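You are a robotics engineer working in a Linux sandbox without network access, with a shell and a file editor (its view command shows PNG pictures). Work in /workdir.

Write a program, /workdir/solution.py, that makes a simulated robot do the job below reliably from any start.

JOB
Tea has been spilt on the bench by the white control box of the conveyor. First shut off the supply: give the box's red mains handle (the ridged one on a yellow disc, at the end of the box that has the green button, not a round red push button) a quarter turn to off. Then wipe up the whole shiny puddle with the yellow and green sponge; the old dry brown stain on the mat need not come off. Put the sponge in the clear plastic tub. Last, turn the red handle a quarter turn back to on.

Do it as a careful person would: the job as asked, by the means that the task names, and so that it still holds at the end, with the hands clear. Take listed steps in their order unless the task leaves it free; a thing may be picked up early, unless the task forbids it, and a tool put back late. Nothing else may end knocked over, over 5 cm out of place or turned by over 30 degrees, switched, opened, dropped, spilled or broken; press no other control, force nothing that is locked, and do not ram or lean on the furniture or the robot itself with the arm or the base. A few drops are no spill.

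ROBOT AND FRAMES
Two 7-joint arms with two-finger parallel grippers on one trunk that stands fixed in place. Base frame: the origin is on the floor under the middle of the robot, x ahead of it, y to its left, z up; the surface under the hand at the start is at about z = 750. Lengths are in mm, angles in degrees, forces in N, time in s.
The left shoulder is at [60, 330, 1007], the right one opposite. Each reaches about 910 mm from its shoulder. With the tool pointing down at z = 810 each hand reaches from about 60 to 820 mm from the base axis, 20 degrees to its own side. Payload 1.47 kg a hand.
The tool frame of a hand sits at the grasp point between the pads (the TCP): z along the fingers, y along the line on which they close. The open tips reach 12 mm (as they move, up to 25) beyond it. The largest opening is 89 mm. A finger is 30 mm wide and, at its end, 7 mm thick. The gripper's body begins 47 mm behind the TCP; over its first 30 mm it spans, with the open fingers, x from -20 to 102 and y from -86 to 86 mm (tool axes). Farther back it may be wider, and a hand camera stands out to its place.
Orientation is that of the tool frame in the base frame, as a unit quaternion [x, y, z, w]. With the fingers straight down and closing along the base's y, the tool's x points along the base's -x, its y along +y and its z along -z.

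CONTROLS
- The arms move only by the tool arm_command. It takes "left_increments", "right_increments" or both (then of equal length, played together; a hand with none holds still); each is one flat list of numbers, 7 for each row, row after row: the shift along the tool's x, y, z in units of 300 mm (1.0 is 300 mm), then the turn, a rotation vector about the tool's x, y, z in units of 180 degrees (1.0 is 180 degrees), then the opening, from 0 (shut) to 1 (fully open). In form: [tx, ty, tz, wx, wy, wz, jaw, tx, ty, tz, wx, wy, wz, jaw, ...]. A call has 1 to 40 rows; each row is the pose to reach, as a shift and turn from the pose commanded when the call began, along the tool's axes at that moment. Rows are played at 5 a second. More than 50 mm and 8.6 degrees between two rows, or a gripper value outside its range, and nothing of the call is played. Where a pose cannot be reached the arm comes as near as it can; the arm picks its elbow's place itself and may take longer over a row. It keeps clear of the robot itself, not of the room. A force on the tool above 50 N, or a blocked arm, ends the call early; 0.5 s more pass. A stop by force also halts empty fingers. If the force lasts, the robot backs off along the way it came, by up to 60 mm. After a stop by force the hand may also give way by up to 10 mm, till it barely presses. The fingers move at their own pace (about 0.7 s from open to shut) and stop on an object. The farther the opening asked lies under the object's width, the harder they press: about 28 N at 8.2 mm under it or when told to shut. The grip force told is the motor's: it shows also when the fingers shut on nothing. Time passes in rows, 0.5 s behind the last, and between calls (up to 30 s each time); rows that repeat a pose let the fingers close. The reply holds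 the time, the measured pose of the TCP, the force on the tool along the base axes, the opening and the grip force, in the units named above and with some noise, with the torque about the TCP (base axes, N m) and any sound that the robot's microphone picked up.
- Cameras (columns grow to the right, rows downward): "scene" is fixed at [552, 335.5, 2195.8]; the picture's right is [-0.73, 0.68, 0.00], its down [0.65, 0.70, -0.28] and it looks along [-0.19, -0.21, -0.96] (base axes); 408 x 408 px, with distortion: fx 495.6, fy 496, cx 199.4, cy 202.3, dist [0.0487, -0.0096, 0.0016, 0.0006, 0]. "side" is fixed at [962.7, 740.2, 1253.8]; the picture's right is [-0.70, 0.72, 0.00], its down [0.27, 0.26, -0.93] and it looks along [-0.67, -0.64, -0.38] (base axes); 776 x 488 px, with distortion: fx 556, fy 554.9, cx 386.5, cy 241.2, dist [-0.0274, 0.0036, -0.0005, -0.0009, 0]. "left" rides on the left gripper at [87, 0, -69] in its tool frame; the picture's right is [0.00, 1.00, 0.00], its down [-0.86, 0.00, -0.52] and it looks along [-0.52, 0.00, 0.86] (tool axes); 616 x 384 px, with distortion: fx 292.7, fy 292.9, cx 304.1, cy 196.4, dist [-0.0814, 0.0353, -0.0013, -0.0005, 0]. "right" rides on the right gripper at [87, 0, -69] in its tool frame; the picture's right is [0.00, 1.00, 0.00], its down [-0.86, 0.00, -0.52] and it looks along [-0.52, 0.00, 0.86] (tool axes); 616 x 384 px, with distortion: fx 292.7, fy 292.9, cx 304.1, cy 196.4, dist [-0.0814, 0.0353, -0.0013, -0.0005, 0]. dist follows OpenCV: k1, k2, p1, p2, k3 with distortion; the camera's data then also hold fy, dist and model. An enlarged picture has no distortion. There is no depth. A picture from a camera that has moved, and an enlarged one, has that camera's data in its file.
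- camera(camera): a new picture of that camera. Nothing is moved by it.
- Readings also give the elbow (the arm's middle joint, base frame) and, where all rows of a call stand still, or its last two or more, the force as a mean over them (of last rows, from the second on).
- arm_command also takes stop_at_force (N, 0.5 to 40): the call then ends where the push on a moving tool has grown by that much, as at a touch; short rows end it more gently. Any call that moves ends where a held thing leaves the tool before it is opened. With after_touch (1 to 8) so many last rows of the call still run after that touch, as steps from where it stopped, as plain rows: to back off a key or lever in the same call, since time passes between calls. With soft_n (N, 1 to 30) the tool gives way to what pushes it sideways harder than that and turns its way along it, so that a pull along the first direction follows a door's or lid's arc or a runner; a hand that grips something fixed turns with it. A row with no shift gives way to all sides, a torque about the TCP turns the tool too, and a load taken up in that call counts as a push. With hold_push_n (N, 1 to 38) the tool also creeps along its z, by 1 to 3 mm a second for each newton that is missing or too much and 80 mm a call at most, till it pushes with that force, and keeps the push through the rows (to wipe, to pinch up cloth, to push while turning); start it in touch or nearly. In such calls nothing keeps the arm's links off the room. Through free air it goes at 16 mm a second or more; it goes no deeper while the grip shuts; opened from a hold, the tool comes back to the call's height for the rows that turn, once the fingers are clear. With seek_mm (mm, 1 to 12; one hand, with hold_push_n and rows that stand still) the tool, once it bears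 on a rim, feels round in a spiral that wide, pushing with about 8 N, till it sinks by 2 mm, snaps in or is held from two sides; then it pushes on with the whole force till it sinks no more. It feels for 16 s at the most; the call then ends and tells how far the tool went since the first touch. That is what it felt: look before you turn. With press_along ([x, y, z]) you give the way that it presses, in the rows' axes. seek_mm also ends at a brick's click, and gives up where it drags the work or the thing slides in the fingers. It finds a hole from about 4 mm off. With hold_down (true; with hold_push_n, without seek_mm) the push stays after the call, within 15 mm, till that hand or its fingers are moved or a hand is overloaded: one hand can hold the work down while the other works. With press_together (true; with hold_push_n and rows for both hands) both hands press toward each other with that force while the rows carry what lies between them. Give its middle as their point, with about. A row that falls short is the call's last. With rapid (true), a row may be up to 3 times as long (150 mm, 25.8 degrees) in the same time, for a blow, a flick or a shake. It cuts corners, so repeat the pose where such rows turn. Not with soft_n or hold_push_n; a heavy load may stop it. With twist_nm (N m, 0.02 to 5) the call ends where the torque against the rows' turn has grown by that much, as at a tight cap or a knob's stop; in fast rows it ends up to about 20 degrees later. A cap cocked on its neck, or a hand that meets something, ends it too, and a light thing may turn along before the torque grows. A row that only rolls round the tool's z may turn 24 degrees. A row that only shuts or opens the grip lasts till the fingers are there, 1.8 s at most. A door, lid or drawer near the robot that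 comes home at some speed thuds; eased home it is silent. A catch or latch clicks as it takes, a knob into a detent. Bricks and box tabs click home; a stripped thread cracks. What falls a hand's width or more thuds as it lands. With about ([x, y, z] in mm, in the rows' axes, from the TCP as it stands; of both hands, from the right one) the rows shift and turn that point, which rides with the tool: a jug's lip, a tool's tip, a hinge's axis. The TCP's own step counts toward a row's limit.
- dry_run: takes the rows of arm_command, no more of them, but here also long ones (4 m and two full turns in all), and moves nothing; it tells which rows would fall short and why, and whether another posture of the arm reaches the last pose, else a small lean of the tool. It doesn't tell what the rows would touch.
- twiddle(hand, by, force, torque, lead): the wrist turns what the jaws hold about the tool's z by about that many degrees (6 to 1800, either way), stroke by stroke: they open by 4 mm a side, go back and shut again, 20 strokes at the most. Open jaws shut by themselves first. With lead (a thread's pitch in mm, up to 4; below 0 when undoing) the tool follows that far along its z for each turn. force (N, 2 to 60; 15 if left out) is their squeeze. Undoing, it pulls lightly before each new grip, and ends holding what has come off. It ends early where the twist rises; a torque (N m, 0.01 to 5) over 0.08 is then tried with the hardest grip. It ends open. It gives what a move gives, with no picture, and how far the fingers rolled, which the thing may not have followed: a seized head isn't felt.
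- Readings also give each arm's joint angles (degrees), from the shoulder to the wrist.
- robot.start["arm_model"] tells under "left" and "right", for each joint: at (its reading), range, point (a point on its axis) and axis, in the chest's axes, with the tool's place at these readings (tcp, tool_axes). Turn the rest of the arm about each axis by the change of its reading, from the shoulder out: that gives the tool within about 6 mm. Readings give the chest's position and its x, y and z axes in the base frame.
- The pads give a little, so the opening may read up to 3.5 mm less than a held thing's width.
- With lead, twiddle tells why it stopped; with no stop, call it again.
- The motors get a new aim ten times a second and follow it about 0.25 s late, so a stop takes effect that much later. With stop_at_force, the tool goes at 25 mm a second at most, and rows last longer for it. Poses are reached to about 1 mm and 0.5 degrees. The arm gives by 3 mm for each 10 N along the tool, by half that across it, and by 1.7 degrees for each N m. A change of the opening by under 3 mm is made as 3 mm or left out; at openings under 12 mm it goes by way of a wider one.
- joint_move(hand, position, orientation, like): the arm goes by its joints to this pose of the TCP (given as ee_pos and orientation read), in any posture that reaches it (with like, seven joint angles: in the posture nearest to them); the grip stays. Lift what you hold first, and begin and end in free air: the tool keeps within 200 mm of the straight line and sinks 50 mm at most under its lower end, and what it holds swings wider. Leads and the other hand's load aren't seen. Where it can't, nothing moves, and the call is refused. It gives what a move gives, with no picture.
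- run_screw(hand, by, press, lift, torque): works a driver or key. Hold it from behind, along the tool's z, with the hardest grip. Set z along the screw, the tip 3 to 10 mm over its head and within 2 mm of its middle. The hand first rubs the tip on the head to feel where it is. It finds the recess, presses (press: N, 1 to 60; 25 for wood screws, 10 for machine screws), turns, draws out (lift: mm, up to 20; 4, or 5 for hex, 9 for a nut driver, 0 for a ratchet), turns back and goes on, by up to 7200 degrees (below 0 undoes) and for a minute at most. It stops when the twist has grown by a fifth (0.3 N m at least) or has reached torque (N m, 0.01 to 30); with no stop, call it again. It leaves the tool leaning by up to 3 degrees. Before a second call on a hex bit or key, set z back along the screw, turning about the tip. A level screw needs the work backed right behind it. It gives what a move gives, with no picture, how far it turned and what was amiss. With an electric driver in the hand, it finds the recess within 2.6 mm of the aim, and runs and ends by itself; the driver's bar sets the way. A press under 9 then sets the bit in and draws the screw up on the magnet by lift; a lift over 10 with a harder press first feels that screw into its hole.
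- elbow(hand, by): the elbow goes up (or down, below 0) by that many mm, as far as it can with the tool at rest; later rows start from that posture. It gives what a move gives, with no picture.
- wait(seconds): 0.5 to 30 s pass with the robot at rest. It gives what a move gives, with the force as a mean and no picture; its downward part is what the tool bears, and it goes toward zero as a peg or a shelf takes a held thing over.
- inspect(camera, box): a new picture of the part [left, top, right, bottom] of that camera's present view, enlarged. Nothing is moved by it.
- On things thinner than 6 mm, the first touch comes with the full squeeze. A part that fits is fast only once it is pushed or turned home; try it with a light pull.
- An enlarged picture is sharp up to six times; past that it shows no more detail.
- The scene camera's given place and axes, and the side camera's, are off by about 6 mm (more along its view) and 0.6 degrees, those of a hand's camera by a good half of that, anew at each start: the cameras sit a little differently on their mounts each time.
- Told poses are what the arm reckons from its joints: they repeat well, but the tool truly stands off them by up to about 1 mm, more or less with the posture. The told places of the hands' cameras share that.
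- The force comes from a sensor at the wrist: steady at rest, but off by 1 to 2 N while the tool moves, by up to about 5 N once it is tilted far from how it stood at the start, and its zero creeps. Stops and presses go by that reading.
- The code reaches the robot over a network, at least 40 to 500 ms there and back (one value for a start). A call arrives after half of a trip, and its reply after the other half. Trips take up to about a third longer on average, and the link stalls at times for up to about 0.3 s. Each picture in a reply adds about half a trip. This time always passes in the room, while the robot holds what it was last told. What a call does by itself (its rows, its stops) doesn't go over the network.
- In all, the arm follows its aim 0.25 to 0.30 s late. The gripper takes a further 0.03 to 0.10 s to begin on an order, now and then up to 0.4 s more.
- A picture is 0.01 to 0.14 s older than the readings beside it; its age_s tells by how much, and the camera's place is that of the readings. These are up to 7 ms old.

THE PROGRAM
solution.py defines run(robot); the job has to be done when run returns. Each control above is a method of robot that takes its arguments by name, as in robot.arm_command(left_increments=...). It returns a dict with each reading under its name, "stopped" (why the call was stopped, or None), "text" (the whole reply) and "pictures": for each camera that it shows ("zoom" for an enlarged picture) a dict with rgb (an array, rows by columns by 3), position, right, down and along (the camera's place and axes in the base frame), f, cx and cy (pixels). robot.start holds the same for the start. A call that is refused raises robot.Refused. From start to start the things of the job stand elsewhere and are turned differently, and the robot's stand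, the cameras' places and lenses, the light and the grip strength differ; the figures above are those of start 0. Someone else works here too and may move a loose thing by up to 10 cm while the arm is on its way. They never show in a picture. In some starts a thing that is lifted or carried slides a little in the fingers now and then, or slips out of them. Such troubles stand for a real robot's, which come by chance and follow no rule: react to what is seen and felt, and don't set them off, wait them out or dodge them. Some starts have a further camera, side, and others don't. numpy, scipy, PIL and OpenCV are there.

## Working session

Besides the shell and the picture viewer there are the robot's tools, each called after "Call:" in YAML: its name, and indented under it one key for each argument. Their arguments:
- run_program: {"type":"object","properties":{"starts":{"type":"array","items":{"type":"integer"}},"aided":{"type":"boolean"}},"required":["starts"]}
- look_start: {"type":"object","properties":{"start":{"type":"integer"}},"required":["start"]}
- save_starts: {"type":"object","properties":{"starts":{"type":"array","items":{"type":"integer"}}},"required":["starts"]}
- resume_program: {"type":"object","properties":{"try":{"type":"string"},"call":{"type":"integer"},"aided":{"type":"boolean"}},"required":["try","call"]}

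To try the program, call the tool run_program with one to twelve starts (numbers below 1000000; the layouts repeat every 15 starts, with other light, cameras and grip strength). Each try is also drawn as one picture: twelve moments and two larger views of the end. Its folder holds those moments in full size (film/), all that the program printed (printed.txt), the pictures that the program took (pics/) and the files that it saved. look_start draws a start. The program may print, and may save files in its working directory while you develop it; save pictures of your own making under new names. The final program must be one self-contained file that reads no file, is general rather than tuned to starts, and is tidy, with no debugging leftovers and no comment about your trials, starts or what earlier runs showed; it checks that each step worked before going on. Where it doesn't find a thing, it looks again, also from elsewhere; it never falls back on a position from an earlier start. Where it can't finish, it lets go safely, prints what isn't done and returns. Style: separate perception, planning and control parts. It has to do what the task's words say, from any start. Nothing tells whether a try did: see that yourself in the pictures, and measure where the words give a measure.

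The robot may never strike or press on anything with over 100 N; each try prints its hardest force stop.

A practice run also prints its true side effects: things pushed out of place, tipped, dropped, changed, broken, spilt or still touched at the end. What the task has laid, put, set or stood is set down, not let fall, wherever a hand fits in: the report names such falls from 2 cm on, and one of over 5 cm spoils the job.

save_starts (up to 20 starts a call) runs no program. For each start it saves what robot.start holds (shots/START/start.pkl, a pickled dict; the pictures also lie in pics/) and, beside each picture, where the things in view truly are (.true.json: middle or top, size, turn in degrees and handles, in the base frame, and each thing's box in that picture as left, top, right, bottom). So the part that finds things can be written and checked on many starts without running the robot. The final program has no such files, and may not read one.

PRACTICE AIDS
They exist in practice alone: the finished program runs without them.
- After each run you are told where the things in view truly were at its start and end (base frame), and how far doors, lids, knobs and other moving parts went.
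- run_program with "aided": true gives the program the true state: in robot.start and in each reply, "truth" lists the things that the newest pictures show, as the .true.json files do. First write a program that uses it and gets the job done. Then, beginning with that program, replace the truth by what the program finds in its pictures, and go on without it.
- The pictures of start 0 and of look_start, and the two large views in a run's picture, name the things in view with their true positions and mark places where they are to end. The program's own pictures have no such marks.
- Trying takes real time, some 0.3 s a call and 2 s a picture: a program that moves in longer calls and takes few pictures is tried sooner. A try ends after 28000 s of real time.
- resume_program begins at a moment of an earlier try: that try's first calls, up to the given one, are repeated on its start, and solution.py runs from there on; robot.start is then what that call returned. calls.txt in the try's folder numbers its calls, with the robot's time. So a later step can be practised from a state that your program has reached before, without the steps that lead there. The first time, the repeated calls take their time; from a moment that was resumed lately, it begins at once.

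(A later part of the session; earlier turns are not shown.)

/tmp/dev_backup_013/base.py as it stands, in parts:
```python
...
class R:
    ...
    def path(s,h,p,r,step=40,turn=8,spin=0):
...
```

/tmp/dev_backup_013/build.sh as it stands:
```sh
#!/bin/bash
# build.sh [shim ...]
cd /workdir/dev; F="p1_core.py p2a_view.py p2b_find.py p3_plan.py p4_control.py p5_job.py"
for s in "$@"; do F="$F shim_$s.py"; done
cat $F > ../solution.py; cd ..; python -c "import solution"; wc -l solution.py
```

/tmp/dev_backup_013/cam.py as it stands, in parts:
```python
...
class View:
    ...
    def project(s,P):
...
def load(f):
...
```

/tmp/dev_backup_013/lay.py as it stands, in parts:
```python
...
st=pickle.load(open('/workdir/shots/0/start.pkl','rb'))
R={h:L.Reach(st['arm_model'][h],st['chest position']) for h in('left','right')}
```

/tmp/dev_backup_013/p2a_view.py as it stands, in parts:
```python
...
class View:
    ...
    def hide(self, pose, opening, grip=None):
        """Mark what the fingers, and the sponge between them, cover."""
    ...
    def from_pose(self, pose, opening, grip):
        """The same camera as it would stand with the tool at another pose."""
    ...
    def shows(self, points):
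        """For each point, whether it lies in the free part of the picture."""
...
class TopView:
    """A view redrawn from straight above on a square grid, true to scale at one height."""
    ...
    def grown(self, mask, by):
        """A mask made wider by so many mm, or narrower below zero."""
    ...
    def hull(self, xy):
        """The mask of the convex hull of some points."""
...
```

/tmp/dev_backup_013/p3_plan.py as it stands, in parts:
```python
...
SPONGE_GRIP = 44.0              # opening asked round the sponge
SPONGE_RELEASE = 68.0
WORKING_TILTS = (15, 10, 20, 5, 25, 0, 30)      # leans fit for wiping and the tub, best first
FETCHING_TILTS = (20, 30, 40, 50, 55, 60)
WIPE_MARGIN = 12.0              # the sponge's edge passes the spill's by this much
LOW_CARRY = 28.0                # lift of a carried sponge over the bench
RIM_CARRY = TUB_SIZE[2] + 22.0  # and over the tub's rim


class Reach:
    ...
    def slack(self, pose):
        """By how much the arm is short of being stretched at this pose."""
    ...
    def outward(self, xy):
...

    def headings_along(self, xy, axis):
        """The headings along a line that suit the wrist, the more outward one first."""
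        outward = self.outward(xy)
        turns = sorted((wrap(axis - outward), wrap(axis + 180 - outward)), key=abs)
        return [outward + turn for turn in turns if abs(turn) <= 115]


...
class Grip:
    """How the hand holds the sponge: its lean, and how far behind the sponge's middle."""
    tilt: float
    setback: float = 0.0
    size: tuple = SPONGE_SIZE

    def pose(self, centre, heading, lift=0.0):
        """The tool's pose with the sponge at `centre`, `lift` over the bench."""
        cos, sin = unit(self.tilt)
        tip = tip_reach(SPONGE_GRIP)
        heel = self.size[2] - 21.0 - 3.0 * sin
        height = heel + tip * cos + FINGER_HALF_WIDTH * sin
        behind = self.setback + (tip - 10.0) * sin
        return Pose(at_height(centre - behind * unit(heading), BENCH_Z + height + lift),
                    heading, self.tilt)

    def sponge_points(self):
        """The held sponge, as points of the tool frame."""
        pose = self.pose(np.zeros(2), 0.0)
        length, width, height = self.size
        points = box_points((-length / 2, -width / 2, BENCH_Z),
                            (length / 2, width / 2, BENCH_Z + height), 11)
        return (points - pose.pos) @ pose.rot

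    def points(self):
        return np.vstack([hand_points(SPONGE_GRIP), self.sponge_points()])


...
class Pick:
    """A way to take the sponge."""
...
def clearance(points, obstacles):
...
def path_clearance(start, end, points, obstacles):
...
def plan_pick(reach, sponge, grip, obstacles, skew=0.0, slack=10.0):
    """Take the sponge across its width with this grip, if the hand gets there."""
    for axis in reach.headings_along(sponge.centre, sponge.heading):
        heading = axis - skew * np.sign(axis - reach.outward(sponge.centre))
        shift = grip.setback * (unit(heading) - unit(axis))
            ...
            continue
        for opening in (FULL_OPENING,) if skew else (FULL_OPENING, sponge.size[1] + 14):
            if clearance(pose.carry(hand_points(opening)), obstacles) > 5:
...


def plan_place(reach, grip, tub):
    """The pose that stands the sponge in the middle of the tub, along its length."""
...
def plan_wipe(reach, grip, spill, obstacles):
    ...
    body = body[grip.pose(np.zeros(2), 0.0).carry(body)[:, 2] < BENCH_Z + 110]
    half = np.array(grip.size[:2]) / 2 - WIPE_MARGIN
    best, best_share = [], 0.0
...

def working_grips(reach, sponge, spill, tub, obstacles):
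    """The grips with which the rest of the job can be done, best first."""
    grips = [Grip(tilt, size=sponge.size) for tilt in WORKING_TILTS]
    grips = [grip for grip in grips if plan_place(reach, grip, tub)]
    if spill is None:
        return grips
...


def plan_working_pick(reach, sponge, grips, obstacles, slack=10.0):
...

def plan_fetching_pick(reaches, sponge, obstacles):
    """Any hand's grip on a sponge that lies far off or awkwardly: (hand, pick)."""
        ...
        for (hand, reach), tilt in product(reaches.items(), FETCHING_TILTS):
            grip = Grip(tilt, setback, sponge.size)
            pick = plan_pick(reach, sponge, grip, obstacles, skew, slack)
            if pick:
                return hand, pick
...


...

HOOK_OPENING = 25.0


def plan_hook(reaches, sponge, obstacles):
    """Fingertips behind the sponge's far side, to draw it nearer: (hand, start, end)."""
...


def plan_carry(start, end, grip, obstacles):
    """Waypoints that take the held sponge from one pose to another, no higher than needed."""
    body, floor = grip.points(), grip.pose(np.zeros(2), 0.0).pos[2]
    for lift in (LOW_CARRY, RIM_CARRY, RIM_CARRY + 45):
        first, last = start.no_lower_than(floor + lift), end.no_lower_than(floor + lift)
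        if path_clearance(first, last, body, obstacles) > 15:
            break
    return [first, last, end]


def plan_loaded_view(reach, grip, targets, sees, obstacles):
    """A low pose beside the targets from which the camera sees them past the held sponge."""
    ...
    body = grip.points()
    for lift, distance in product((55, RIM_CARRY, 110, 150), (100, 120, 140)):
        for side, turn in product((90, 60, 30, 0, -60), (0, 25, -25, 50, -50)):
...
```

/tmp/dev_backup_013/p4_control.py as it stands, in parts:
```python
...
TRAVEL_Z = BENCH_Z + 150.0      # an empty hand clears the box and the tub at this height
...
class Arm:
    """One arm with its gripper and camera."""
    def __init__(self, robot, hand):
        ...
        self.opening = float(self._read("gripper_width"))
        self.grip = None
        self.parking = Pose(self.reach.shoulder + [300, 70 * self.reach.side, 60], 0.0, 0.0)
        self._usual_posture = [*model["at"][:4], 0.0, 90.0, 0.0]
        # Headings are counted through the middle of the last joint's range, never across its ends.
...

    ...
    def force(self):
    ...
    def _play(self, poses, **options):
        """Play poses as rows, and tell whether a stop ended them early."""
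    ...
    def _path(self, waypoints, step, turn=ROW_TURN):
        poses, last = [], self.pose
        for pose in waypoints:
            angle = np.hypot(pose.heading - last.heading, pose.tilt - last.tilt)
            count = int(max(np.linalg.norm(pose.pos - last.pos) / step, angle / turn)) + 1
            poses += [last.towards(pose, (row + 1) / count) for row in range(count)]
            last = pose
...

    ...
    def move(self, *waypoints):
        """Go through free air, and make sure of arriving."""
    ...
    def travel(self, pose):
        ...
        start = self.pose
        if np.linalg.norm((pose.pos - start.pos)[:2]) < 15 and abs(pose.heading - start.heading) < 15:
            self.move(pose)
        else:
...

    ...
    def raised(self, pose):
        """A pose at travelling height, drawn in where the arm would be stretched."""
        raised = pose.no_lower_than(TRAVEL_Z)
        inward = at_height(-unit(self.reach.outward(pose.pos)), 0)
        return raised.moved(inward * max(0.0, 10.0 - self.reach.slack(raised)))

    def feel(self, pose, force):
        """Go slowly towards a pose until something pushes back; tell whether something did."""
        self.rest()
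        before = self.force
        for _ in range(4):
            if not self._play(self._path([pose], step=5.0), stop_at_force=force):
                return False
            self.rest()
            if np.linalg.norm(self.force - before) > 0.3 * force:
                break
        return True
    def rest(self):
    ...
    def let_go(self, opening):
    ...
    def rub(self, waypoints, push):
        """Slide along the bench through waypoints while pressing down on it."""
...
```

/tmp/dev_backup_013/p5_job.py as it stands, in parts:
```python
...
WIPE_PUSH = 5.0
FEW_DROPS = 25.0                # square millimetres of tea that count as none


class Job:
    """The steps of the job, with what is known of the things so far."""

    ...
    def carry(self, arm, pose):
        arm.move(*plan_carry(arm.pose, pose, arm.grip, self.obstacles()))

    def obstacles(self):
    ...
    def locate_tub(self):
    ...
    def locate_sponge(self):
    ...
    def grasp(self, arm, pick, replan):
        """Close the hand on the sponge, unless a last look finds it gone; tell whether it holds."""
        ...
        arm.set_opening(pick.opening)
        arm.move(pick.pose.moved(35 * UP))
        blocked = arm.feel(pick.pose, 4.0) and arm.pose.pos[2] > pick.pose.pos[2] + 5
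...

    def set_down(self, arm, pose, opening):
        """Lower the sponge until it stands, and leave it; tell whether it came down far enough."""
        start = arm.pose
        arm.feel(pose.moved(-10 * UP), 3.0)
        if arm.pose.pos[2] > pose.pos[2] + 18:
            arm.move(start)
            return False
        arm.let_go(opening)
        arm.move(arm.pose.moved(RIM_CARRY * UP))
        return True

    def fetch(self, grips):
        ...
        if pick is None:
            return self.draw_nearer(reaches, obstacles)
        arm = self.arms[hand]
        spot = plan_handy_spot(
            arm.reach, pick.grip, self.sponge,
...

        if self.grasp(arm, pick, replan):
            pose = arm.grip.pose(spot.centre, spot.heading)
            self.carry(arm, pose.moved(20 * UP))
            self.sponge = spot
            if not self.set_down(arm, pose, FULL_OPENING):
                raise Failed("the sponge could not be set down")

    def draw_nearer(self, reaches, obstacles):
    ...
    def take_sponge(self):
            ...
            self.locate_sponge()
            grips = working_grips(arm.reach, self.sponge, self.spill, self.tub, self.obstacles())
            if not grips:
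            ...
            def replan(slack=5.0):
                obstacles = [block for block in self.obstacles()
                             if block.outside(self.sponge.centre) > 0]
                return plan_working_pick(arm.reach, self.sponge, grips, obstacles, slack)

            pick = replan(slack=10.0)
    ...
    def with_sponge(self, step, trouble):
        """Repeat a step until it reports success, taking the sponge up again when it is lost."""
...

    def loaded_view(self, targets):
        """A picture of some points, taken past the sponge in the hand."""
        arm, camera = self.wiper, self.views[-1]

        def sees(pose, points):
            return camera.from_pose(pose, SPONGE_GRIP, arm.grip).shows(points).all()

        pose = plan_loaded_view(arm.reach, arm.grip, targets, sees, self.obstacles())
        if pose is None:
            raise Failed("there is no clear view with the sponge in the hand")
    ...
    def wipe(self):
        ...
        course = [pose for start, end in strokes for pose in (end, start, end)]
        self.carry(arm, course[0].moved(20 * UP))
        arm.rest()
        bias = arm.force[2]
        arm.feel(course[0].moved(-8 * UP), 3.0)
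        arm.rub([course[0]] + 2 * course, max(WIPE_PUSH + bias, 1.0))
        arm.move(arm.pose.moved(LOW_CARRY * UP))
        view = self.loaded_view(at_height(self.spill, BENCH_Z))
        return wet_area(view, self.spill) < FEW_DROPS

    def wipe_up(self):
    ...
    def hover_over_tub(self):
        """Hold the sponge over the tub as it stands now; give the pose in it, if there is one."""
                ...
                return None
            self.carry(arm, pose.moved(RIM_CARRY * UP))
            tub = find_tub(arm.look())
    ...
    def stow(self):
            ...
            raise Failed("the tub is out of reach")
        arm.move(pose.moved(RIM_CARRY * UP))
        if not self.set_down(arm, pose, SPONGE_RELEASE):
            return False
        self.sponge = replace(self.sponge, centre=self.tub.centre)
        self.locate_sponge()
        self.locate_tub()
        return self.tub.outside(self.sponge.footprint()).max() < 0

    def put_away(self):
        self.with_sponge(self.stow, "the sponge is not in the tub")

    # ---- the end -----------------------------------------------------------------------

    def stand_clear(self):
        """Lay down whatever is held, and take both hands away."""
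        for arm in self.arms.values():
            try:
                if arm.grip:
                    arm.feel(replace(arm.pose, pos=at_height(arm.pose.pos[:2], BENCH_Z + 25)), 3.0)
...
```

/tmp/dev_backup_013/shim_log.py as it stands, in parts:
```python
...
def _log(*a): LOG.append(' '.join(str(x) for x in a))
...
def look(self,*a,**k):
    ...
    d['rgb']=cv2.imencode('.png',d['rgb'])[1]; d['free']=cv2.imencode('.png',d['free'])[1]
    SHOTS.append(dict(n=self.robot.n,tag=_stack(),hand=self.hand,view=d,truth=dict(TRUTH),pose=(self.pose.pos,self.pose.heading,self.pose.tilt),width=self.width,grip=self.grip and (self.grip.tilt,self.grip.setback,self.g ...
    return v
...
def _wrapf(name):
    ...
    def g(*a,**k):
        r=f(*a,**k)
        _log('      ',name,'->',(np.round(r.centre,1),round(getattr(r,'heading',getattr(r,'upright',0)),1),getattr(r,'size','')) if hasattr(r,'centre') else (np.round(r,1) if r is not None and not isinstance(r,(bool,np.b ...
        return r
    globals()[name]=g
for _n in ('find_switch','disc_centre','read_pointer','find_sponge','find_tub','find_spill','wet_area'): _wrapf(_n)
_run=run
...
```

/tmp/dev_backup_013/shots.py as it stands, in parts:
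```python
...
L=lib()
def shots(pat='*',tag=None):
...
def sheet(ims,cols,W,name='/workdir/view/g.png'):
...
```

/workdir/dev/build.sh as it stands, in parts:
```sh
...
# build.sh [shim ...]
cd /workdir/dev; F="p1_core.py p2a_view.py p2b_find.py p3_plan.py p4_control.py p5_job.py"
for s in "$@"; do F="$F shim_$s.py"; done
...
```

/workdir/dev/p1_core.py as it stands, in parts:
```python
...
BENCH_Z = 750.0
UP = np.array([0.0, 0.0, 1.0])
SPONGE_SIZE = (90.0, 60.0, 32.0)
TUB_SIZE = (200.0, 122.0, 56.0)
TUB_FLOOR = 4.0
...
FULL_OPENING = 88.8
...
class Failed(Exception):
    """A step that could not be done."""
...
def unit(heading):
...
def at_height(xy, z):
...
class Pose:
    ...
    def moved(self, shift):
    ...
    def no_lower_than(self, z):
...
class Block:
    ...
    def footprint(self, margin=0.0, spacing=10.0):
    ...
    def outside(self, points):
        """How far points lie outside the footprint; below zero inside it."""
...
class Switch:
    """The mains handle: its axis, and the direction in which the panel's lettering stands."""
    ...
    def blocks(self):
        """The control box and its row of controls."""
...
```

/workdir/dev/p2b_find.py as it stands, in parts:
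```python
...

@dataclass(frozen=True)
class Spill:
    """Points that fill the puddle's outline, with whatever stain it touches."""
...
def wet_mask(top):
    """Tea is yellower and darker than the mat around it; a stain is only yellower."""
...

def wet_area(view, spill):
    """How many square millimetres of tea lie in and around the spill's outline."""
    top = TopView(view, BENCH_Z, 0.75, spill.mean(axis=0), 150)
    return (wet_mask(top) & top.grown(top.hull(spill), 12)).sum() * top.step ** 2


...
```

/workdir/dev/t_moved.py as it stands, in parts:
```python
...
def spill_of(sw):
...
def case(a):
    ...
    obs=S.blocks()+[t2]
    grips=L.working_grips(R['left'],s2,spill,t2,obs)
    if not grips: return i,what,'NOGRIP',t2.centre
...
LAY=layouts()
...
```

```bash
cd /workdir/dev; python - <<'E'
def sub(f,a,b):
    s=open(f).read(); assert s.count(a)==1,(f,a,s.count(a)); open(f,'w').write(s.replace(a,b))
# ---- perception
sub('p2b_find.py','''def wet_area(view, spill):
    """How many square millimetres of tea lie in and around the spill's outline."""
    top = TopView(view, BENCH_Z, 0.75, spill.mean(axis=0), 150)
    return (wet_mask(top) & top.grown(top.hull(spill), 12)).sum() * top.step ** 2
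''','''def find_residue(view, spill):
    """Points that amply cover the tea left in and around a spill, unless it is a few drops."""
    top = TopView(view, BENCH_Z, 0.75, spill.mean(axis=0), 150)
    wet = wet_mask(top) & top.grown(top.hull(spill), 12)
    if wet.sum() * top.step ** 2 < FEW_DROPS:
        return None
    return top.xy[::4, ::4][top.grown(wet, 10)[::4, ::4]]
''')
sub('p2b_find.py','''@dataclass(frozen=True)
class Spill:''','''FEW_DROPS = 25.0                # square millimetres of tea that count as none


@dataclass(frozen=True)
class Spill:''')
sub('p5_job.py','FEW_DROPS = 25.0                # square millimetres of tea that count as none\n','')
# ---- planning
sub('p3_plan.py','''LOW_CARRY = 28.0                # lift of a carried sponge over the bench
RIM_CARRY = TUB_SIZE[2] + 22.0  # and over the tub's rim
''','''CARRY_LIFT = TUB_SIZE[2] + 22.0  # a carried sponge clears the tub, wherever that stands
''')
sub('p3_plan.py','''    def headings_along(self, xy, axis):''','''    def raised(self, pose, z):
        """A pose no lower than `z`, drawn in where the arm would be stretched."""
        raised = pose.no_lower_than(z)
        inward = at_height(-unit(self.outward(pose.pos)), 0)
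        return raised.moved(inward * max(0.0, 10.0 - self.slack(raised)))

    def headings_along(self, xy, axis):''')
sub('p3_plan.py','''def plan_carry(start, end, grip, obstacles):
    """Waypoints that take the held sponge from one pose to another, no higher than needed."""
    body, floor = grip.points(), grip.pose(np.zeros(2), 0.0).pos[2]
    for lift in (LOW_CARRY, RIM_CARRY, RIM_CARRY + 45):
        first, last = start.no_lower_than(floor + lift), end.no_lower_than(floor + lift)
        if path_clearance(first, last, body, obstacles) > 15:
            break
    return [first, last, end]
''','''def plan_carry(reach, start, end, grip, obstacles):
    """Waypoints that lift the held sponge and take it to a pose, or over it if that is low."""
    body, level = grip.points(), grip.pose(np.zeros(2), 0.0, CARRY_LIFT).pos[2]
    for z in (level, level + 45):
        first, last = reach.raised(start, z), reach.raised(end, z)
        if path_clearance(first, last, body, obstacles) > 15:
            break
    return [first, last, reach.raised(end, level)]
''')
sub('p3_plan.py','product((55, RIM_CARRY, 110, 150), (100, 120, 140))','product((CARRY_LIFT, 110, 150), (100, 120, 140))')
sub('p3_plan.py','for opening in (FULL_OPENING,) if skew else (FULL_OPENING, sponge.size[1] + 14):','for opening in (FULL_OPENING,) if skew else (FULL_OPENING, NARROW_OPENING):')
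sub('p3_plan.py','SPONGE_RELEASE = 68.0\n','SPONGE_RELEASE = 68.0\nNARROW_OPENING = 74.0\nHOOK_OPENING = 25.0\n')
sub('p3_plan.py','HOOK_OPENING = 25.0\n\n\ndef plan_hook','def plan_hook')
sub('p3_plan.py','''def plan_fetching_pick(''','''def plan_tight_pick(reach, sponge, grips, tub, obstacles, slack):
    """A narrow grip on a sponge in the tub or hard by it; the fingers may brush the tub."""
    distance = tub.outside(sponge.centre)
    pick = plan_working_pick(reach, sponge, grips, obstacles, slack) if distance < 60 else None
    floor = TUB_FLOOR if distance < 0 else 0.0
    return pick and Pick(pick.grip, pick.pose.moved(floor * UP), NARROW_OPENING)


def plan_fetching_pick(''')
# ---- control
sub('p4_control.py','''        """A pose at travelling height, drawn in where the arm would be stretched."""
        raised = pose.no_lower_than(TRAVEL_Z)
        inward = at_height(-unit(self.reach.outward(pose.pos)), 0)
        return raised.moved(inward * max(0.0, 10.0 - self.reach.slack(raised)))
''','''        return self.reach.raised(pose, TRAVEL_Z)
''')
sub('p4_control.py','''        if np.linalg.norm((pose.pos - start.pos)[:2]) < 15 and abs(pose.heading - start.heading) < 15:
''','''        shift, turn = (pose.pos - start.pos)[:2], pose.heading - start.heading
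        if np.linalg.norm(shift) < 15 and abs(turn) < 15:
''')
# ---- job
sub('p5_job.py','plan_carry(arm.pose, pose,','plan_carry(arm.reach, arm.pose, pose,')
sub('p5_job.py','arm.move(pick.pose.moved(35 * UP))','arm.move(pick.pose.moved(50 * UP))')
sub('p5_job.py','''    def set_down(self, arm, pose, opening):
        """Lower the sponge until it stands, and leave it; tell whether it came down far enough."""
        start = arm.pose
        arm.feel(pose.moved(-10 * UP), 3.0)
        if arm.pose.pos[2] > pose.pos[2] + 18:
            arm.move(start)
            return False
        arm.let_go(opening)
        arm.move(arm.pose.moved(RIM_CARRY * UP))
        return True
''','''    def lower(self, arm, pose):
        """Bring the sponge to a pose until it touches; tell whether it came down far enough."""
        self.carry(arm, pose)
        above = arm.pose
        arm.feel(pose.moved(-10 * UP), 3.0)
        if arm.pose.pos[2] < pose.pos[2] + 18:
            return True
        arm.move(above)
        return False

    def set_down(self, arm, pose, opening):
        """Leave the sponge standing at a pose; tell whether it does."""
        if not self.lower(arm, pose):
            return False
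        arm.let_go(opening)
        arm.move(arm.reach.raised(arm.pose, arm.pose.pos[2] + CARRY_LIFT))
        return True
''')
sub('p5_job.py','''            pose = arm.grip.pose(spot.centre, spot.heading)
            self.carry(arm, pose.moved(20 * UP))
            self.sponge = spot
            if not self.set_down(arm, pose, FULL_OPENING):
                raise Failed("the sponge could not be set down")
''','''            for place in (spot, self.sponge):
                if self.set_down(arm, arm.grip.pose(place.centre, place.heading), FULL_OPENING):
                    self.sponge = place
                    return self.locate_tub() if place is not spot else None
            raise Failed("the sponge could not be set down")
''')
sub('p5_job.py','''                obstacles = [block for block in self.obstacles()
                             if block.outside(self.sponge.centre) > 0]
                return plan_working_pick(arm.reach, self.sponge, grips, obstacles, slack)
''','''                task = arm.reach, self.sponge, grips
                return (plan_working_pick(*task, self.obstacles(), slack)
                        or plan_tight_pick(*task, self.tub, self.switch.blocks(), slack))
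''')
sub('p5_job.py','''        self.carry(arm, course[0].moved(20 * UP))
        arm.rest()
        bias = arm.force[2]
        arm.feel(course[0].moved(-8 * UP), 3.0)
        arm.rub([course[0]] + 2 * course, max(WIPE_PUSH + bias, 1.0))
        arm.move(arm.pose.moved(LOW_CARRY * UP))
        view = self.loaded_view(at_height(self.spill, BENCH_Z))
        return wet_area(view, self.spill) < FEW_DROPS
''','''        if not self.lower(arm, course[0]):
            self.hover_over_tub()
            return False
        arm.rub([course[0]] + 2 * course, WIPE_PUSH)
        residue = find_residue(self.loaded_view(self.spill), self.spill)
        if residue is not None:
            self.spill = np.vstack([self.spill, residue])
        return residue is None
''')
sub('p5_job.py','''        arm.move(pose.moved(RIM_CARRY * UP))
        if not self.set_down(arm, pose, SPONGE_RELEASE):
            return False
        self.sponge = replace(self.sponge, centre=self.tub.centre)
        self.locate_sponge()
        self.locate_tub()
        return self.tub.outside(self.sponge.footprint()).max() < 0

    def put_away(self):
        self.with_sponge(self.stow, "the sponge is not in the tub")
''','''        if not self.set_down(arm, pose, SPONGE_RELEASE):
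            return False
        self.sponge = replace(self.sponge, centre=self.tub.centre)
        return self.is_stowed()

    def is_stowed(self):
        self.locate_sponge()
        self.locate_tub()
        return self.tub.outside(self.sponge.footprint()).max() < 0

    def put_away(self):
        try:
            self.with_sponge(self.stow, "the sponge is not in the tub")
        except Failed:
            if any(arm.grip for arm in self.arms.values()) or not self.is_stowed():
                raise
''')
sub('p5_job.py','self.carry(arm, pose.moved(RIM_CARRY * UP))','self.carry(arm, pose.moved(CARRY_LIFT * UP))')
E
sed -i 's/RIM_CARRY/CARRY_LIFT/g' p3_plan.py p5_job.py; sed -i "s/'wet_area'/'find_residue'/; s/(np.round(r,1) if r is not None/(np.round(r,1) if np.ndim(r)==0 and r is not None/; s/ else r))$/ else (np.shape(r) if np.ndim(r) else r)))/" shim_log.py
cd ..; grep -h "stopped in row\|stopped" runs/01[23]*/log.txt | sed 's/.*stopped/stopped/' | sed 's/[0-9.]\+/N/g' | sort | uniq -c; grep -h "wipe>rest\|wipe>feel" runs/013_start1002/log.txt | cut -c1-200; grep -h "wipe>rest" runs/01[23]*/log.txt | sed 's/.* F //; s/Mz.*//' | tr '\n' ' '; sed -n 1,12p runs/013_start1002/calls.txt
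```

```text
     24 stopped in row N (left hand): the force on the tool changed 
     28 stopped in row N (left hand): the force on the tool changed  
      5 stopped in row N (right hand): the force on the tool changed 
73 t131 l [626.8, 39.8, 807.9] h-33 t25 F [0.4, -0.2, -0.2] Mz 0.0 w 45.6 4.7 j [-55, 22, 31] wipe_up>with_sponge>wipe>rest  
74 t132 l [626.9, 39.7, 807.9] h-33 t25 F [0.5, -0.1, -0.2] Mz -0.01 w 45.6 5.2 j [-55, 22, 31] wipe_up>with_sponge>wipe>feel>rest  
75 t134 l [628.1, 40.1, 792.5] h-33 t25 F [0.1, -0.1, 2.0] Mz -0.01 w 45.9 5.6 j [-57, 20, 32] wipe_up>with_sponge>wipe>feel stopped in row 6 (left hand): the force on the tool changed  
76 t135 l [627.9, 40.1, 792.4] h-33 t25 F [0.3, -0.1, 2.0] Mz -0.02 w 45.9 5.6 j [-57, 20, 32] wipe_up>with_sponge>wipe>feel>rest  
[0.3, -0.2, 0.3]  [0.2, -0.4, -0.2]  [0.0, -0.1, -0.2]  [0.2, -0.1, -0.1]  [-0.1, -0.2, 0.8]  [0.0, 0.1, 0.3]  [0.2, 0.2, -0.4]  [-1.2, -0.8, -0.4]  [-0.1, -0.1, 0.2]  [0.0, 0.2, -0.3]  [0.3, -0.3, -0.3]  [-0.3, 0.2, 0.1]  [-0.4, -0.3, -0.1]  [0.4, -0.2, -0.2]  [0.0, 0.1, -0.4]  [0.1, -0.7, 0.2]  [-0.3, -0.1, 0.0]  [0.1, -0.3, 0.4]  [0.4, 0.1, -0.4]  [-0.2, 0.0, -0.1]  [0.3, 0.2, 0.1]  [-0.5, -0.5, -0.2]  [0.1, 0.0, -0.1]  [0.4, 0.6, -0.2]  1 4.7 s arm_command
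2 6.7 s arm_command
3 11.5 s arm_command
4 13.9 s arm_command
5 14.2 s camera
6 16.6 s arm_command
7 16.9 s camera
8 19.7 s arm_command
9 20.0 s camera
10 20.4 s inspect
11 24.2 s arm_command
12 24.5 s camera
```

```bash
cd /workdir/dev; python - <<'E'
def sub(f,a,b):
    s=open(f).read(); assert s.count(a)==1,(f,a,s.count(a)); open(f,'w').write(s.replace(a,b))
sub('p5_job.py','''        if self.grasp(arm, pick, replan):
            for place in (spot, self.sponge):
                if self.set_down(arm, arm.grip.pose(place.centre, place.heading), FULL_OPENING):
                    self.sponge = place
                    return self.locate_tub() if place is not spot else None
            raise Failed("the sponge could not be set down")
''','''        if not self.grasp(arm, pick, replan):
            return
        taken_at = arm.pose
        if self.set_down(arm, arm.grip.pose(spot.centre, spot.heading), FULL_OPENING):
            self.sponge = spot
        elif self.set_down(arm, taken_at, FULL_OPENING):
            self.locate_tub()
        else:
            raise Failed("the sponge could not be set down")
''')
sub('p5_job.py','''            return self.draw_nearer(reaches, obstacles)
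''','''            self.draw_nearer(reaches, obstacles)
            return
''')
sub('p5_job.py','''    def loaded_view(self, targets):
        """A picture of some points, taken past the sponge in the hand."""
        arm, camera = self.wiper, self.views[-1]

        def sees(pose, points):
            return camera.from_pose(pose, SPONGE_GRIP, arm.grip).shows(points).all()

        pose = plan_loaded_view(arm.reach, arm.grip, targets, sees, self.obstacles())
''','''    def spill_view(self):
        """A picture of the spill's place, taken past the sponge in the hand."""
        arm, camera = self.wiper, self.views[-1]

        def sees(pose, points):
            return camera.from_pose(pose, SPONGE_GRIP, arm.grip).shows(points).all()

        pose = plan_spill_view(arm.reach, arm.grip, self.spill, sees, self.obstacles())
''')
sub('p5_job.py','self.loaded_view(self.spill)','self.spill_view()')
s=open('p3_plan.py').read(); i=s.index('def plan_loaded_view')
s=s[:i]+'''def plan_spill_view(reach, grip, spill, sees, obstacles):
    """A low pose from which the camera sees the spill and its surround past the held sponge."""
    middle, body = spill.mean(axis=0), grip.points()
    for margin, lift, distance in product((25, 0), (CARRY_LIFT, 110, 150), (100, 120, 140)):
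        targets = np.vstack([spill + margin * unit(way) for way in range(0, 360, 45)])
        for side, turn in product((90, 60, 30, 0, -60), (0, 25, -25, 50, -50)):
            centre = middle + distance * unit(side)
            pose = grip.pose(centre, reach.outward(centre) + turn, lift)
            if (reach.slack(pose) > 10 and sees(pose, at_height(targets, BENCH_Z))
                    and clearance(pose.carry(body), obstacles) > 15):
                return pose
    return None

'''
open('p3_plan.py','w').write(s)
sub('p4_control.py','''        self.rest()
        before = self.force
        for _ in range(4):
            if not self._play(self._path([pose], step=5.0), stop_at_force=force):
                return False
            self.rest()
            if np.linalg.norm(self.force - before) > 0.3 * force:
''','''        self.rest()
        self._unloaded = self.force
        for _ in range(4):
            if not self._play(self._path([pose], step=5.0), stop_at_force=force):
                return False
            self.rest()
            if np.linalg.norm(self.force - self._unloaded) > 0.3 * force:
''')
sub('p4_control.py','''        self.grip = None
        self.parking''','''        self.grip = None
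        self._unloaded = self.force
        self.parking''')
sub('p4_control.py','''        for pose in waypoints:
            level = replace(pose, pos=at_height(pose.pos[:2], self.pose.pos[2]))
            if self._play(self._path([level], step=10.0), hold_push_n=float(push),
''','''        push = max(float(push + self._unloaded[2]), 1.0)
        for pose in waypoints:
            level = replace(pose, pos=at_height(pose.pos[:2], self.pose.pos[2]))
            if self._play(self._path([level], step=10.0), hold_push_n=push,
''')
E
cd ..; bash dev/build.sh; cat > /tmp/t3.py <<'E'
import sys,time; sys.path.insert(0,'/workdir/dev')
from t_moved import *
cam=L.View(st['pictures']['left'])
for i,(sw,sp,tub) in enumerate(LAY):
    S=L.Switch(sw,0); spill=spill_of(sw); obs=S.blocks()+[tub]; out=[]
    for g in L.working_grips(R['left'],sp,spill,tub,obs)[:5:2]:
        t0=time.time()
        sees=lambda pose,p: cam.from_pose(pose,L.SPONGE_GRIP,g).shows(p).all()
        P=L.plan_spill_view(R['left'],g,spill,sees,obs)
        m=max(k for k in range(0,60,5) if sees(P,L.at_height(np.vstack([spill+k*L.unit(w) for w in range(0,360,45)]),750)))
        out.append('t%d %s z%d m%d %.1fs'%(g.tilt,(P.pos[:2]-spill.mean(0)).round(),P.pos[2],m,time.time()-t0))
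    print(i,*out,sep=' | ')
E
cd dev; python /tmp/t3.py; ls ../shots
```

```text
1326 solution.py
0 | t15 [50. 90.] z865 m0 0.5s | t20 [ -2. 104.] z865 m0 0.5s | t25 [ -2. 145.] z937 m25 0.4s
1 | t15 [ 59. 107.] z865 m5 0.2s | t20 [ -1. 104.] z865 m5 0.2s | t25 [ -2. 145.] z937 m25 0.2s
2 | t15 [ -3. 121.] z865 m0 0.4s | t20 [ -1. 104.] z865 m5 0.4s | t25 [ -2. 145.] z937 m25 0.4s
3 | t15 [ 59. 107.] z865 m5 0.2s | t20 [ -1. 104.] z865 m5 0.2s | t25 [ -2. 145.] z937 m25 0.2s
4 | t15 [ -3. 121.] z865 m0 0.4s | t20 [ -2. 104.] z865 m0 0.4s | t25 [ -2. 145.] z937 m25 0.3s
5 | t15 [ 59. 107.] z865 m5 0.3s | t20 [ -1. 105.] z865 m5 0.3s | t25 [ -2. 146.] z937 m25 0.3s
6 | t15 [ 59. 107.] z865 m0 0.2s | t20 [ -1. 105.] z865 m0 0.2s | t25 [ -1. 106.] z865 m0 0.3s
7 | t15 [ 59. 107.] z865 m5 0.2s | t20 [ -1. 104.] z865 m5 0.2s | t25 [ -2. 145.] z937 m25 0.2s
8 | t15 [ 59. 107.] z865 m5 0.3s | t20 [ -1. 105.] z865 m5 0.3s | t25 [ -2. 146.] z937 m25 0.3s
9 | t15 [ 59. 107.] z865 m5 0.3s | t20 [ -1. 105.] z865 m5 0.3s | t25 [ -2. 146.] z937 m25 0.3s
10 | t15 [ 59. 107.] z865 m0 0.3s | t20 [ -1. 105.] z865 m0 0.3s | t25 [ -1. 106.] z865 m0 0.3s
11 | t15 [ 59. 107.] z865 m5 0.3s | t20 [ -1. 105.] z865 m5 0.3s | t25 [ -2. 146.] z937 m25 0.4s
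12 | t15 [ 59. 107.] z865 m5 0.4s | t20 [ -1. 105.] z865 m5 0.4s | t25 [ -2. 146.] z937 m25 0.4s
13 | t30 [ -7. 122.] z865 m0 0.5s
14 | t15 [ 59. 107.] z865 m0 0.3s | t20 [ -1. 105.] z865 m0 0.3s | t25 [ -1. 106.] z865 m0 0.3s
0
1
10
11
12
13
14
15
16
17
18
19
2
3
4
5
6
7
8
9
```

```bash
cd /workdir/dev; cat shots.py; cat > /tmp/t4.py <<'E'
import sys,time; sys.path.insert(0,'/workdir/dev')
from shots import *
ims=[]
for s in shots('013*',tag='loaded'):
    v=s['v']; free=v.free.copy(); v.free=np.ones_like(free); v.hide(s['P'],s['width'])
    top=L.TopView(v,750,0.75,s['P'].pos[:2],200); wet=L.wet_mask(top)
    im=np.clip(v.rgb*(110/np.median(v.rgb[...,1])),0,255).astype(np.uint8).copy()
    px=v.project(L.at_height(top.xy[wet],750)).astype(int); im[px[:,1].clip(0,383),px[:,0].clip(0,615)]=(255,0,255)
    cs,_=cv2.findContours(1-free,cv2.RETR_EXTERNAL,cv2.CHAIN_APPROX_NONE); cv2.drawContours(im,cs,-1,(255,0,0),1)
    ims.append((im,s['id']))
sheet(ims,4,400)
E
python /tmp/t4.py
```

```text
import pickle,glob,cv2,numpy as np,sys,types
def lib():
    src=''.join(open(f'/workdir/dev/{n}.py').read() for n in ('p1_core','p2a_view','p2b_find','p3_plan') if glob.glob(f'/workdir/dev/{n}.py'))
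    m=types.ModuleType('L'); sys.modules['L']=m; exec(compile(src,'lib','exec'),m.__dict__); return m
L=lib()
def shots(pat='*',tag=None):
    for f in sorted(glob.glob(f'/workdir/runs/{pat}/shots.pkl')):
        for s in pickle.load(open(f,'rb')):
            if tag and not any(t in s['tag'] for t in ([tag] if isinstance(tag,str) else tag)): continue
            d=s['view']; v=L.View(dict(rgb=cv2.imdecode(d['rgb'],-1),position=d['origin'],right=d['axes'][0],down=d['axes'][1],along=d['axes'][2],f=d['focal'][0],fy=d['focal'][1],cx=d['middle'][0],cy=d['middle'][1],dist=d['distortion']))
            s['P']=L.Pose(*s['pose']); v.hide(s['P'],s['width'],L.Grip(*s['grip']) if s['grip'] else None)
            s['v']=v; s['run']=f.split('/')[-2]; s['id']=f"{s['run'][:3]}.{s['run'].split('start')[1]}#{s['n']}"; yield s
def sheet(ims,cols,W,name='/workdir/view/g.png'):
    out=[]
    for im,t in ims:
        if im.ndim==2: im=np.dstack([im]*3)
        im=np.ascontiguousarray(cv2.resize(im.astype(np.uint8),(W,int(im.shape[0]*W/im.shape[1])),interpolation=cv2.INTER_AREA)[:,:,::-1])
        cv2.putText(im,t,(3,12),0,0.4,(0,0,0),3);cv2.putText(im,t,(3,12),0,0.4,(0,255,255),1); out.append(im)
    rows=[]
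    for i in range(0,len(out),cols):
        g=out[i:i+cols]; R=np.zeros((max(a.shape[0] for a in g),W*cols,3),np.uint8)
        for j,a in enumerate(g): R[:a.shape[0],j*W:(j+1)*W]=a
        rows.append(R)
    cv2.imwrite(name,np.vstack(rows))
def outlined(v):
    im=v.rgb.copy(); cs,_=cv2.findContours(1-v.free,cv2.RETR_LIST,cv2.CHAIN_APPROX_NONE); cv2.drawContours(im,cs,-1,(255,0,255),1); return im
def truth_block(s,name):
    t=s['truth'].get(name)
    if not t: return None
    if name=='sponge':
        C=np.array(t['corners'])[:,:2]; return L.Block(np.array(t['centre'][:2]),L.bearing(max([C[1]-C[0],C[2]-C[1]],key=np.linalg.norm)),L.SPONGE_SIZE)
    return L.Block(np.array(t['centre'][:2]),t['yaw'],L.TUB_SIZE)
```

View /workdir/view/g.png

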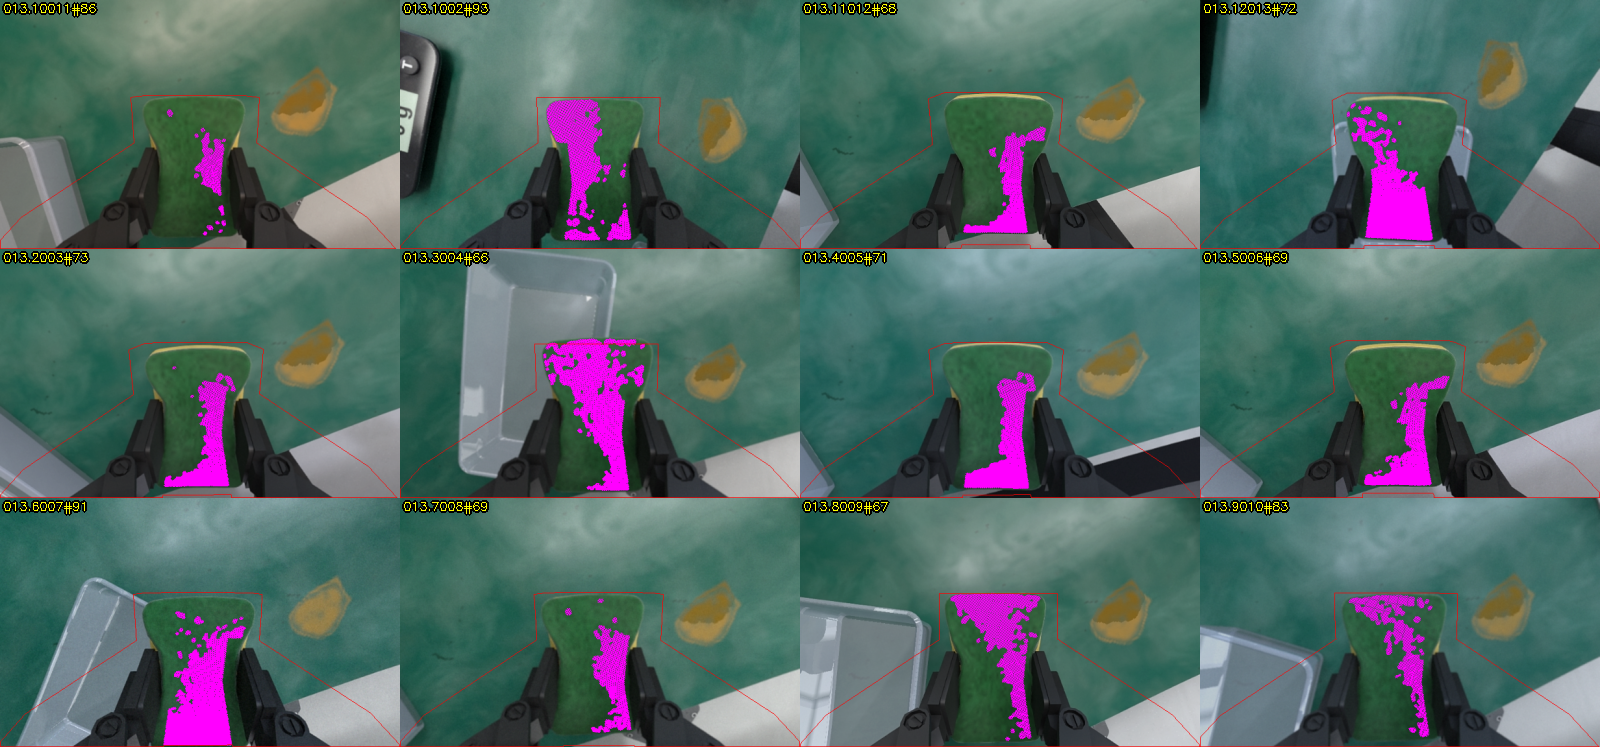

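```bash
cd /workdir/dev; python - <<'E'
def sub(f,a,b):
    s=open(f).read(); assert s.count(a)==1,(f,a,s.count(a)); open(f,'w').write(s.replace(a,b))
s=open('p3_plan.py').read(); i=s.index('def plan_spill_view')
s=s[:i]+'''def plan_spill_view(reach, grip, spill, sees, obstacles):
    """A low pose beside the spill from which the camera sees it past the held sponge."""
    middle, body = spill.mean(axis=0), grip.points()
    for lift, distance in product((CARRY_LIFT, 110, 150), (100, 120, 140)):
        for side, turn in product((90, 60, 30, 0, -60), (0, 25, -25, 50, -50)):
            centre = middle + distance * unit(side)
            pose = grip.pose(centre, reach.outward(centre) + turn, lift)
            if (reach.slack(pose) > 10 and sees(pose, at_height(spill, BENCH_Z))
                    and clearance(pose.carry(body), obstacles) > 15):
                return pose
    return None

'''
open('p3_plan.py','w').write(s)
sub('p3_plan.py','''    tilt: float
    setback: float = 0.0
    size: tuple = SPONGE_SIZE
''','''    tilt: float
    setback: float = 0.0
    play: float = 0.0           # room for the sponge to slide along its length
''')
sub('p3_plan.py','heel = self.size[2] - 21.0','heel = SPONGE_SIZE[2] - 21.0')
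sub('p3_plan.py','length, width, height = self.size\n','length, width, height = np.add(SPONGE_SIZE, (2 * self.play, 0, 0))\n')
sub('p3_plan.py','half = np.array(grip.size[:2]) / 2','half = np.array(SPONGE_SIZE[:2]) / 2')
sub('p3_plan.py','def working_grips(reach, sponge, spill, tub, obstacles):','def working_grips(reach, spill, tub, obstacles):')
sub('p3_plan.py','''    grips = [Grip(tilt, size=sponge.size) for tilt in WORKING_TILTS]
    grips = [grip for grip in grips if plan_place(reach, grip, tub)]
''','''    grips = [grip for grip in map(Grip, WORKING_TILTS) if plan_place(reach, grip, tub)]
''')
sub('p3_plan.py','''            grip = Grip(tilt, setback, sponge.size)
            pick = plan_pick(reach, sponge, grip, obstacles, skew, slack)
''','''            pick = plan_pick(reach, sponge, Grip(tilt, setback), obstacles, skew, slack)
''')
sub('p5_job.py','working_grips(arm.reach, self.sponge, self.spill','working_grips(arm.reach, self.spill')
sub('p5_job.py','''        arm, camera = self.wiper, self.views[-1]

        def sees(pose, points):
            return camera.from_pose(pose, SPONGE_GRIP, arm.grip).shows(points).all()
''','''        arm, camera = self.wiper, self.views[-1]
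        grip = replace(arm.grip, play=15.0)

        def sees(pose, points):
            return camera.from_pose(pose, SPONGE_GRIP, grip).shows(points).all()
''')
sub('p5_job.py','''        self.carry(arm, pose)
        return arm.look()
''','''        self.carry(arm, pose)
        view = arm.look()
        view.hide(arm.pose, arm.width, grip)
        return view
''')
sub('shim_log.py','self.grip.setback,self.grip.size)','self.grip.setback)')
sub('shots.py',"L.Grip(*s['grip'])","L.Grip(*s['grip'][:2])")
sub('t_moved.py',"L.working_grips(R['left'],s2,spill","L.working_grips(R['left'],spill")
sub('t_moved.py',"L.working_grips(R['left'],sp,spill","L.working_grips(R['left'],spill")
E
sed -i "s/L.working_grips(R\['left'\],sp,/L.working_grips(R['left'],/; s/cam.from_pose(pose,L.SPONGE_GRIP,g)/cam.from_pose(pose,L.SPONGE_GRIP,replace(g,play=15))/" /tmp/t3.py; python /tmp/t3.py
cat > mkfault.py <<'E'
# mkfault.py start:fault ...  -> shim_fault.py
import sys,pickle
tab={}
for a in sys.argv[1:]:
    n,f=a.split(':'); tab[tuple(pickle.load(open(f'/workdir/shots/{n}/start.pkl','rb'))['left_ee_pos'])]=f
open('/workdir/dev/shim_fault.py','w').write('FAULTS=%r\n'%tab+open('/workdir/dev/fault_body.py').read())
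E
cat > fault_body.py <<'E'
FAULT={'name':'','n':0}
def _where(): return '>'.join(f.function for f in _insp.stack(0)[::-1])
def _once(name,where,nth=1):
    if FAULT['name']!=name or not all(w in _where() for w in where): return False
    FAULT['n']+=1; return FAULT['n']==nth
_play0=Arm._play
def _drop(arm,poses):
    if poses: _play0(arm,poses)
    g,arm.grip=arm.grip,None; arm.opening=70.0; _play0(arm,[arm.pose]*3); arm.opening=SPONGE_GRIP; arm.grip=g; _log('   FAULT drop'); print('fault injected')
    return _play0(arm,[arm.pose]*3)
def _play(self,poses,**o):
    if self.grip:
        if _once('slip_lift',['wipe>lower>carry']): return _drop(self,poses[:2])
        if _once('slip_high',['wipe>lower>carry']): return _drop(self,poses[:len(poses)*2//3])
        if _once('slip_view',['spill_view>carry']): return _drop(self,poses[:4])
        if _once('slip_tub',['stow>set_down>lower>feel']): return _drop(self,[])
        if _once('slip_rim',['hover_over_tub>carry']):
            k=next(i for i,p in enumerate(poses) if JOB[0].tub.outside(p.pos)<5); return _drop(self,poses[:k+1])
        if _once('slip_fetch',['fetch>set_down>lower>carry']): return _drop(self,poses[:len(poses)//2+1])
        if _once('loose',['wipe>lower>carry']):
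            _play0(self,poses[:2])
            for w in (52,55,58,61):
                self.opening=w; g,self.grip=self.grip,None
                r=_play0(self,[self.pose.moved(4*k*UP) for k in (1,2,3,2,1,0)]); self.grip=g; print(w,self.reading['text'][:700])
            self.opening=SPONGE_GRIP; return _play0(self,[self.pose]*3)
    return _play0(self,poses,**o)
Arm._play=_play
JOB=[]; _init0=Job.__init__
def _init(self,robot):
    _init0(self,robot); JOB.append(self); FAULT['name']=FAULTS.get(tuple(robot.start['left_ee_pos']),''); print('FAULT',FAULT['name'])
Job.__init__=_init
_ls=Job.locate_sponge; _lt=Job.locate_tub
def locate_sponge(self):
    _ls(self)
    if _once('moved_sponge',['take_sponge']): self.sponge=replace(self.sponge,centre=self.sponge.centre+[-50,80],heading=self.sponge.heading+15); print('fault injected')
    if _once('nudged_sponge',['take_sponge']): self.sponge=replace(self.sponge,centre=self.sponge.centre+[20,-25]); print('fault injected')
def locate_tub(self):
    _lt(self)
    if _once('moved_tub',['wipe_up']): self.tub=replace(self.tub,centre=self.tub.centre+[-60,75],heading=self.tub.heading+15); print('fault injected')
    if _once('moved_tub2',['wipe_up']): self.tub=replace(self.tub,centre=self.tub.centre+[95,20],heading=self.tub.heading-15); print('fault injected')
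Job.locate_sponge=locate_sponge; Job.locate_tub=locate_tub
_pfp=plan_fetching_pick
def plan_fetching_pick(*a):
    if _once('hook',['fetch']): print('fault injected'); return None,None
    return _pfp(*a)
_so=Arm.set_opening
def set_opening(self,w):
    if w==SPONGE_GRIP and _once('slide',['take_sponge>grasp']):
        p=self.pose; self.move(p.moved(at_height(22*unit(p.heading),7))); print('fault injected')
    if w==SPONGE_GRIP and _once('slide_back',['take_sponge>grasp']):
        p=self.pose; self.move(p.moved(at_height(-22*unit(p.heading),7))); print('fault injected')
    _so(self,w)
Arm.set_opening=set_opening
E
python mkfault.py 1:slip_lift 2:slip_high 3:slip_tub 8:slip_rim 7:slip_fetch 9:loose 11:moved_sponge 4:moved_tub2 6:hook 0:slide_back; cd ..; bash dev/build.sh log fault
```

```text
0 | t15 [ 57. 106.] z865 m0 0.1s | t20 [ -4. 121.] z865 m0 0.1s | t25 [ -6. 122.] z865 m0 0.0s
1 | t15 [ -3. 141.] z865 m15 0.1s | t20 [ -4. 142.] z865 m20 0.1s | t25 [ -5. 122.] z865 m0 0.0s
2 | t15 [ -3. 141.] z865 m15 0.1s | t20 [ 57. 107.] z865 m0 0.1s | t25 [ -5. 122.] z865 m0 0.1s
3 | t15 [ -3. 141.] z865 m15 0.1s | t20 [ -4. 142.] z865 m20 0.1s | t25 [ -5. 122.] z865 m0 0.0s
4 | t15 [ -3. 141.] z865 m20 0.1s | t20 [ -4. 121.] z865 m0 0.1s | t25 [ -6. 122.] z865 m0 0.1s
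5 | t15 [ -3. 141.] z865 m15 0.1s | t20 [ -4. 142.] z865 m15 0.1s | t25 [ 56. 108.] z865 m0 0.1s
6 | t15 [ -3. 142.] z865 m10 0.1s | t20 [ -4. 142.] z865 m10 0.1s | t25 [ -5. 142.] z865 m10 0.1s
7 | t15 [ -3. 141.] z865 m15 0.0s | t20 [ -4. 142.] z865 m20 0.1s | t25 [ -5. 122.] z865 m0 0.0s
8 | t15 [ -3. 141.] z865 m15 0.1s | t20 [ -4. 142.] z865 m15 0.1s | t25 [ 56. 108.] z865 m0 0.1s
9 | t15 [ -3. 141.] z865 m15 0.1s | t20 [ -4. 142.] z865 m15 0.1s | t25 [ 56. 108.] z865 m0 0.1s
10 | t15 [ -3. 142.] z865 m10 0.1s | t20 [ -4. 142.] z865 m10 0.1s | t25 [ -5. 142.] z865 m10 0.1s
11 | t15 [ -3. 141.] z865 m15 0.1s | t20 [ -4. 142.] z865 m15 0.1s | t25 [ 56. 108.] z865 m0 0.1s
12 | t15 [ -3. 141.] z865 m15 0.1s | t20 [ -4. 142.] z865 m15 0.1s | t25 [ 56. 108.] z865 m0 0.1s
13 | t30 [ -7. 122.] z865 m0 0.0s
14 | t15 [ -3. 142.] z865 m10 0.1s | t20 [ -4. 142.] z865 m10 0.1s | t25 [ -5. 142.] z865 m10 0.1s
1426 solution.py
```

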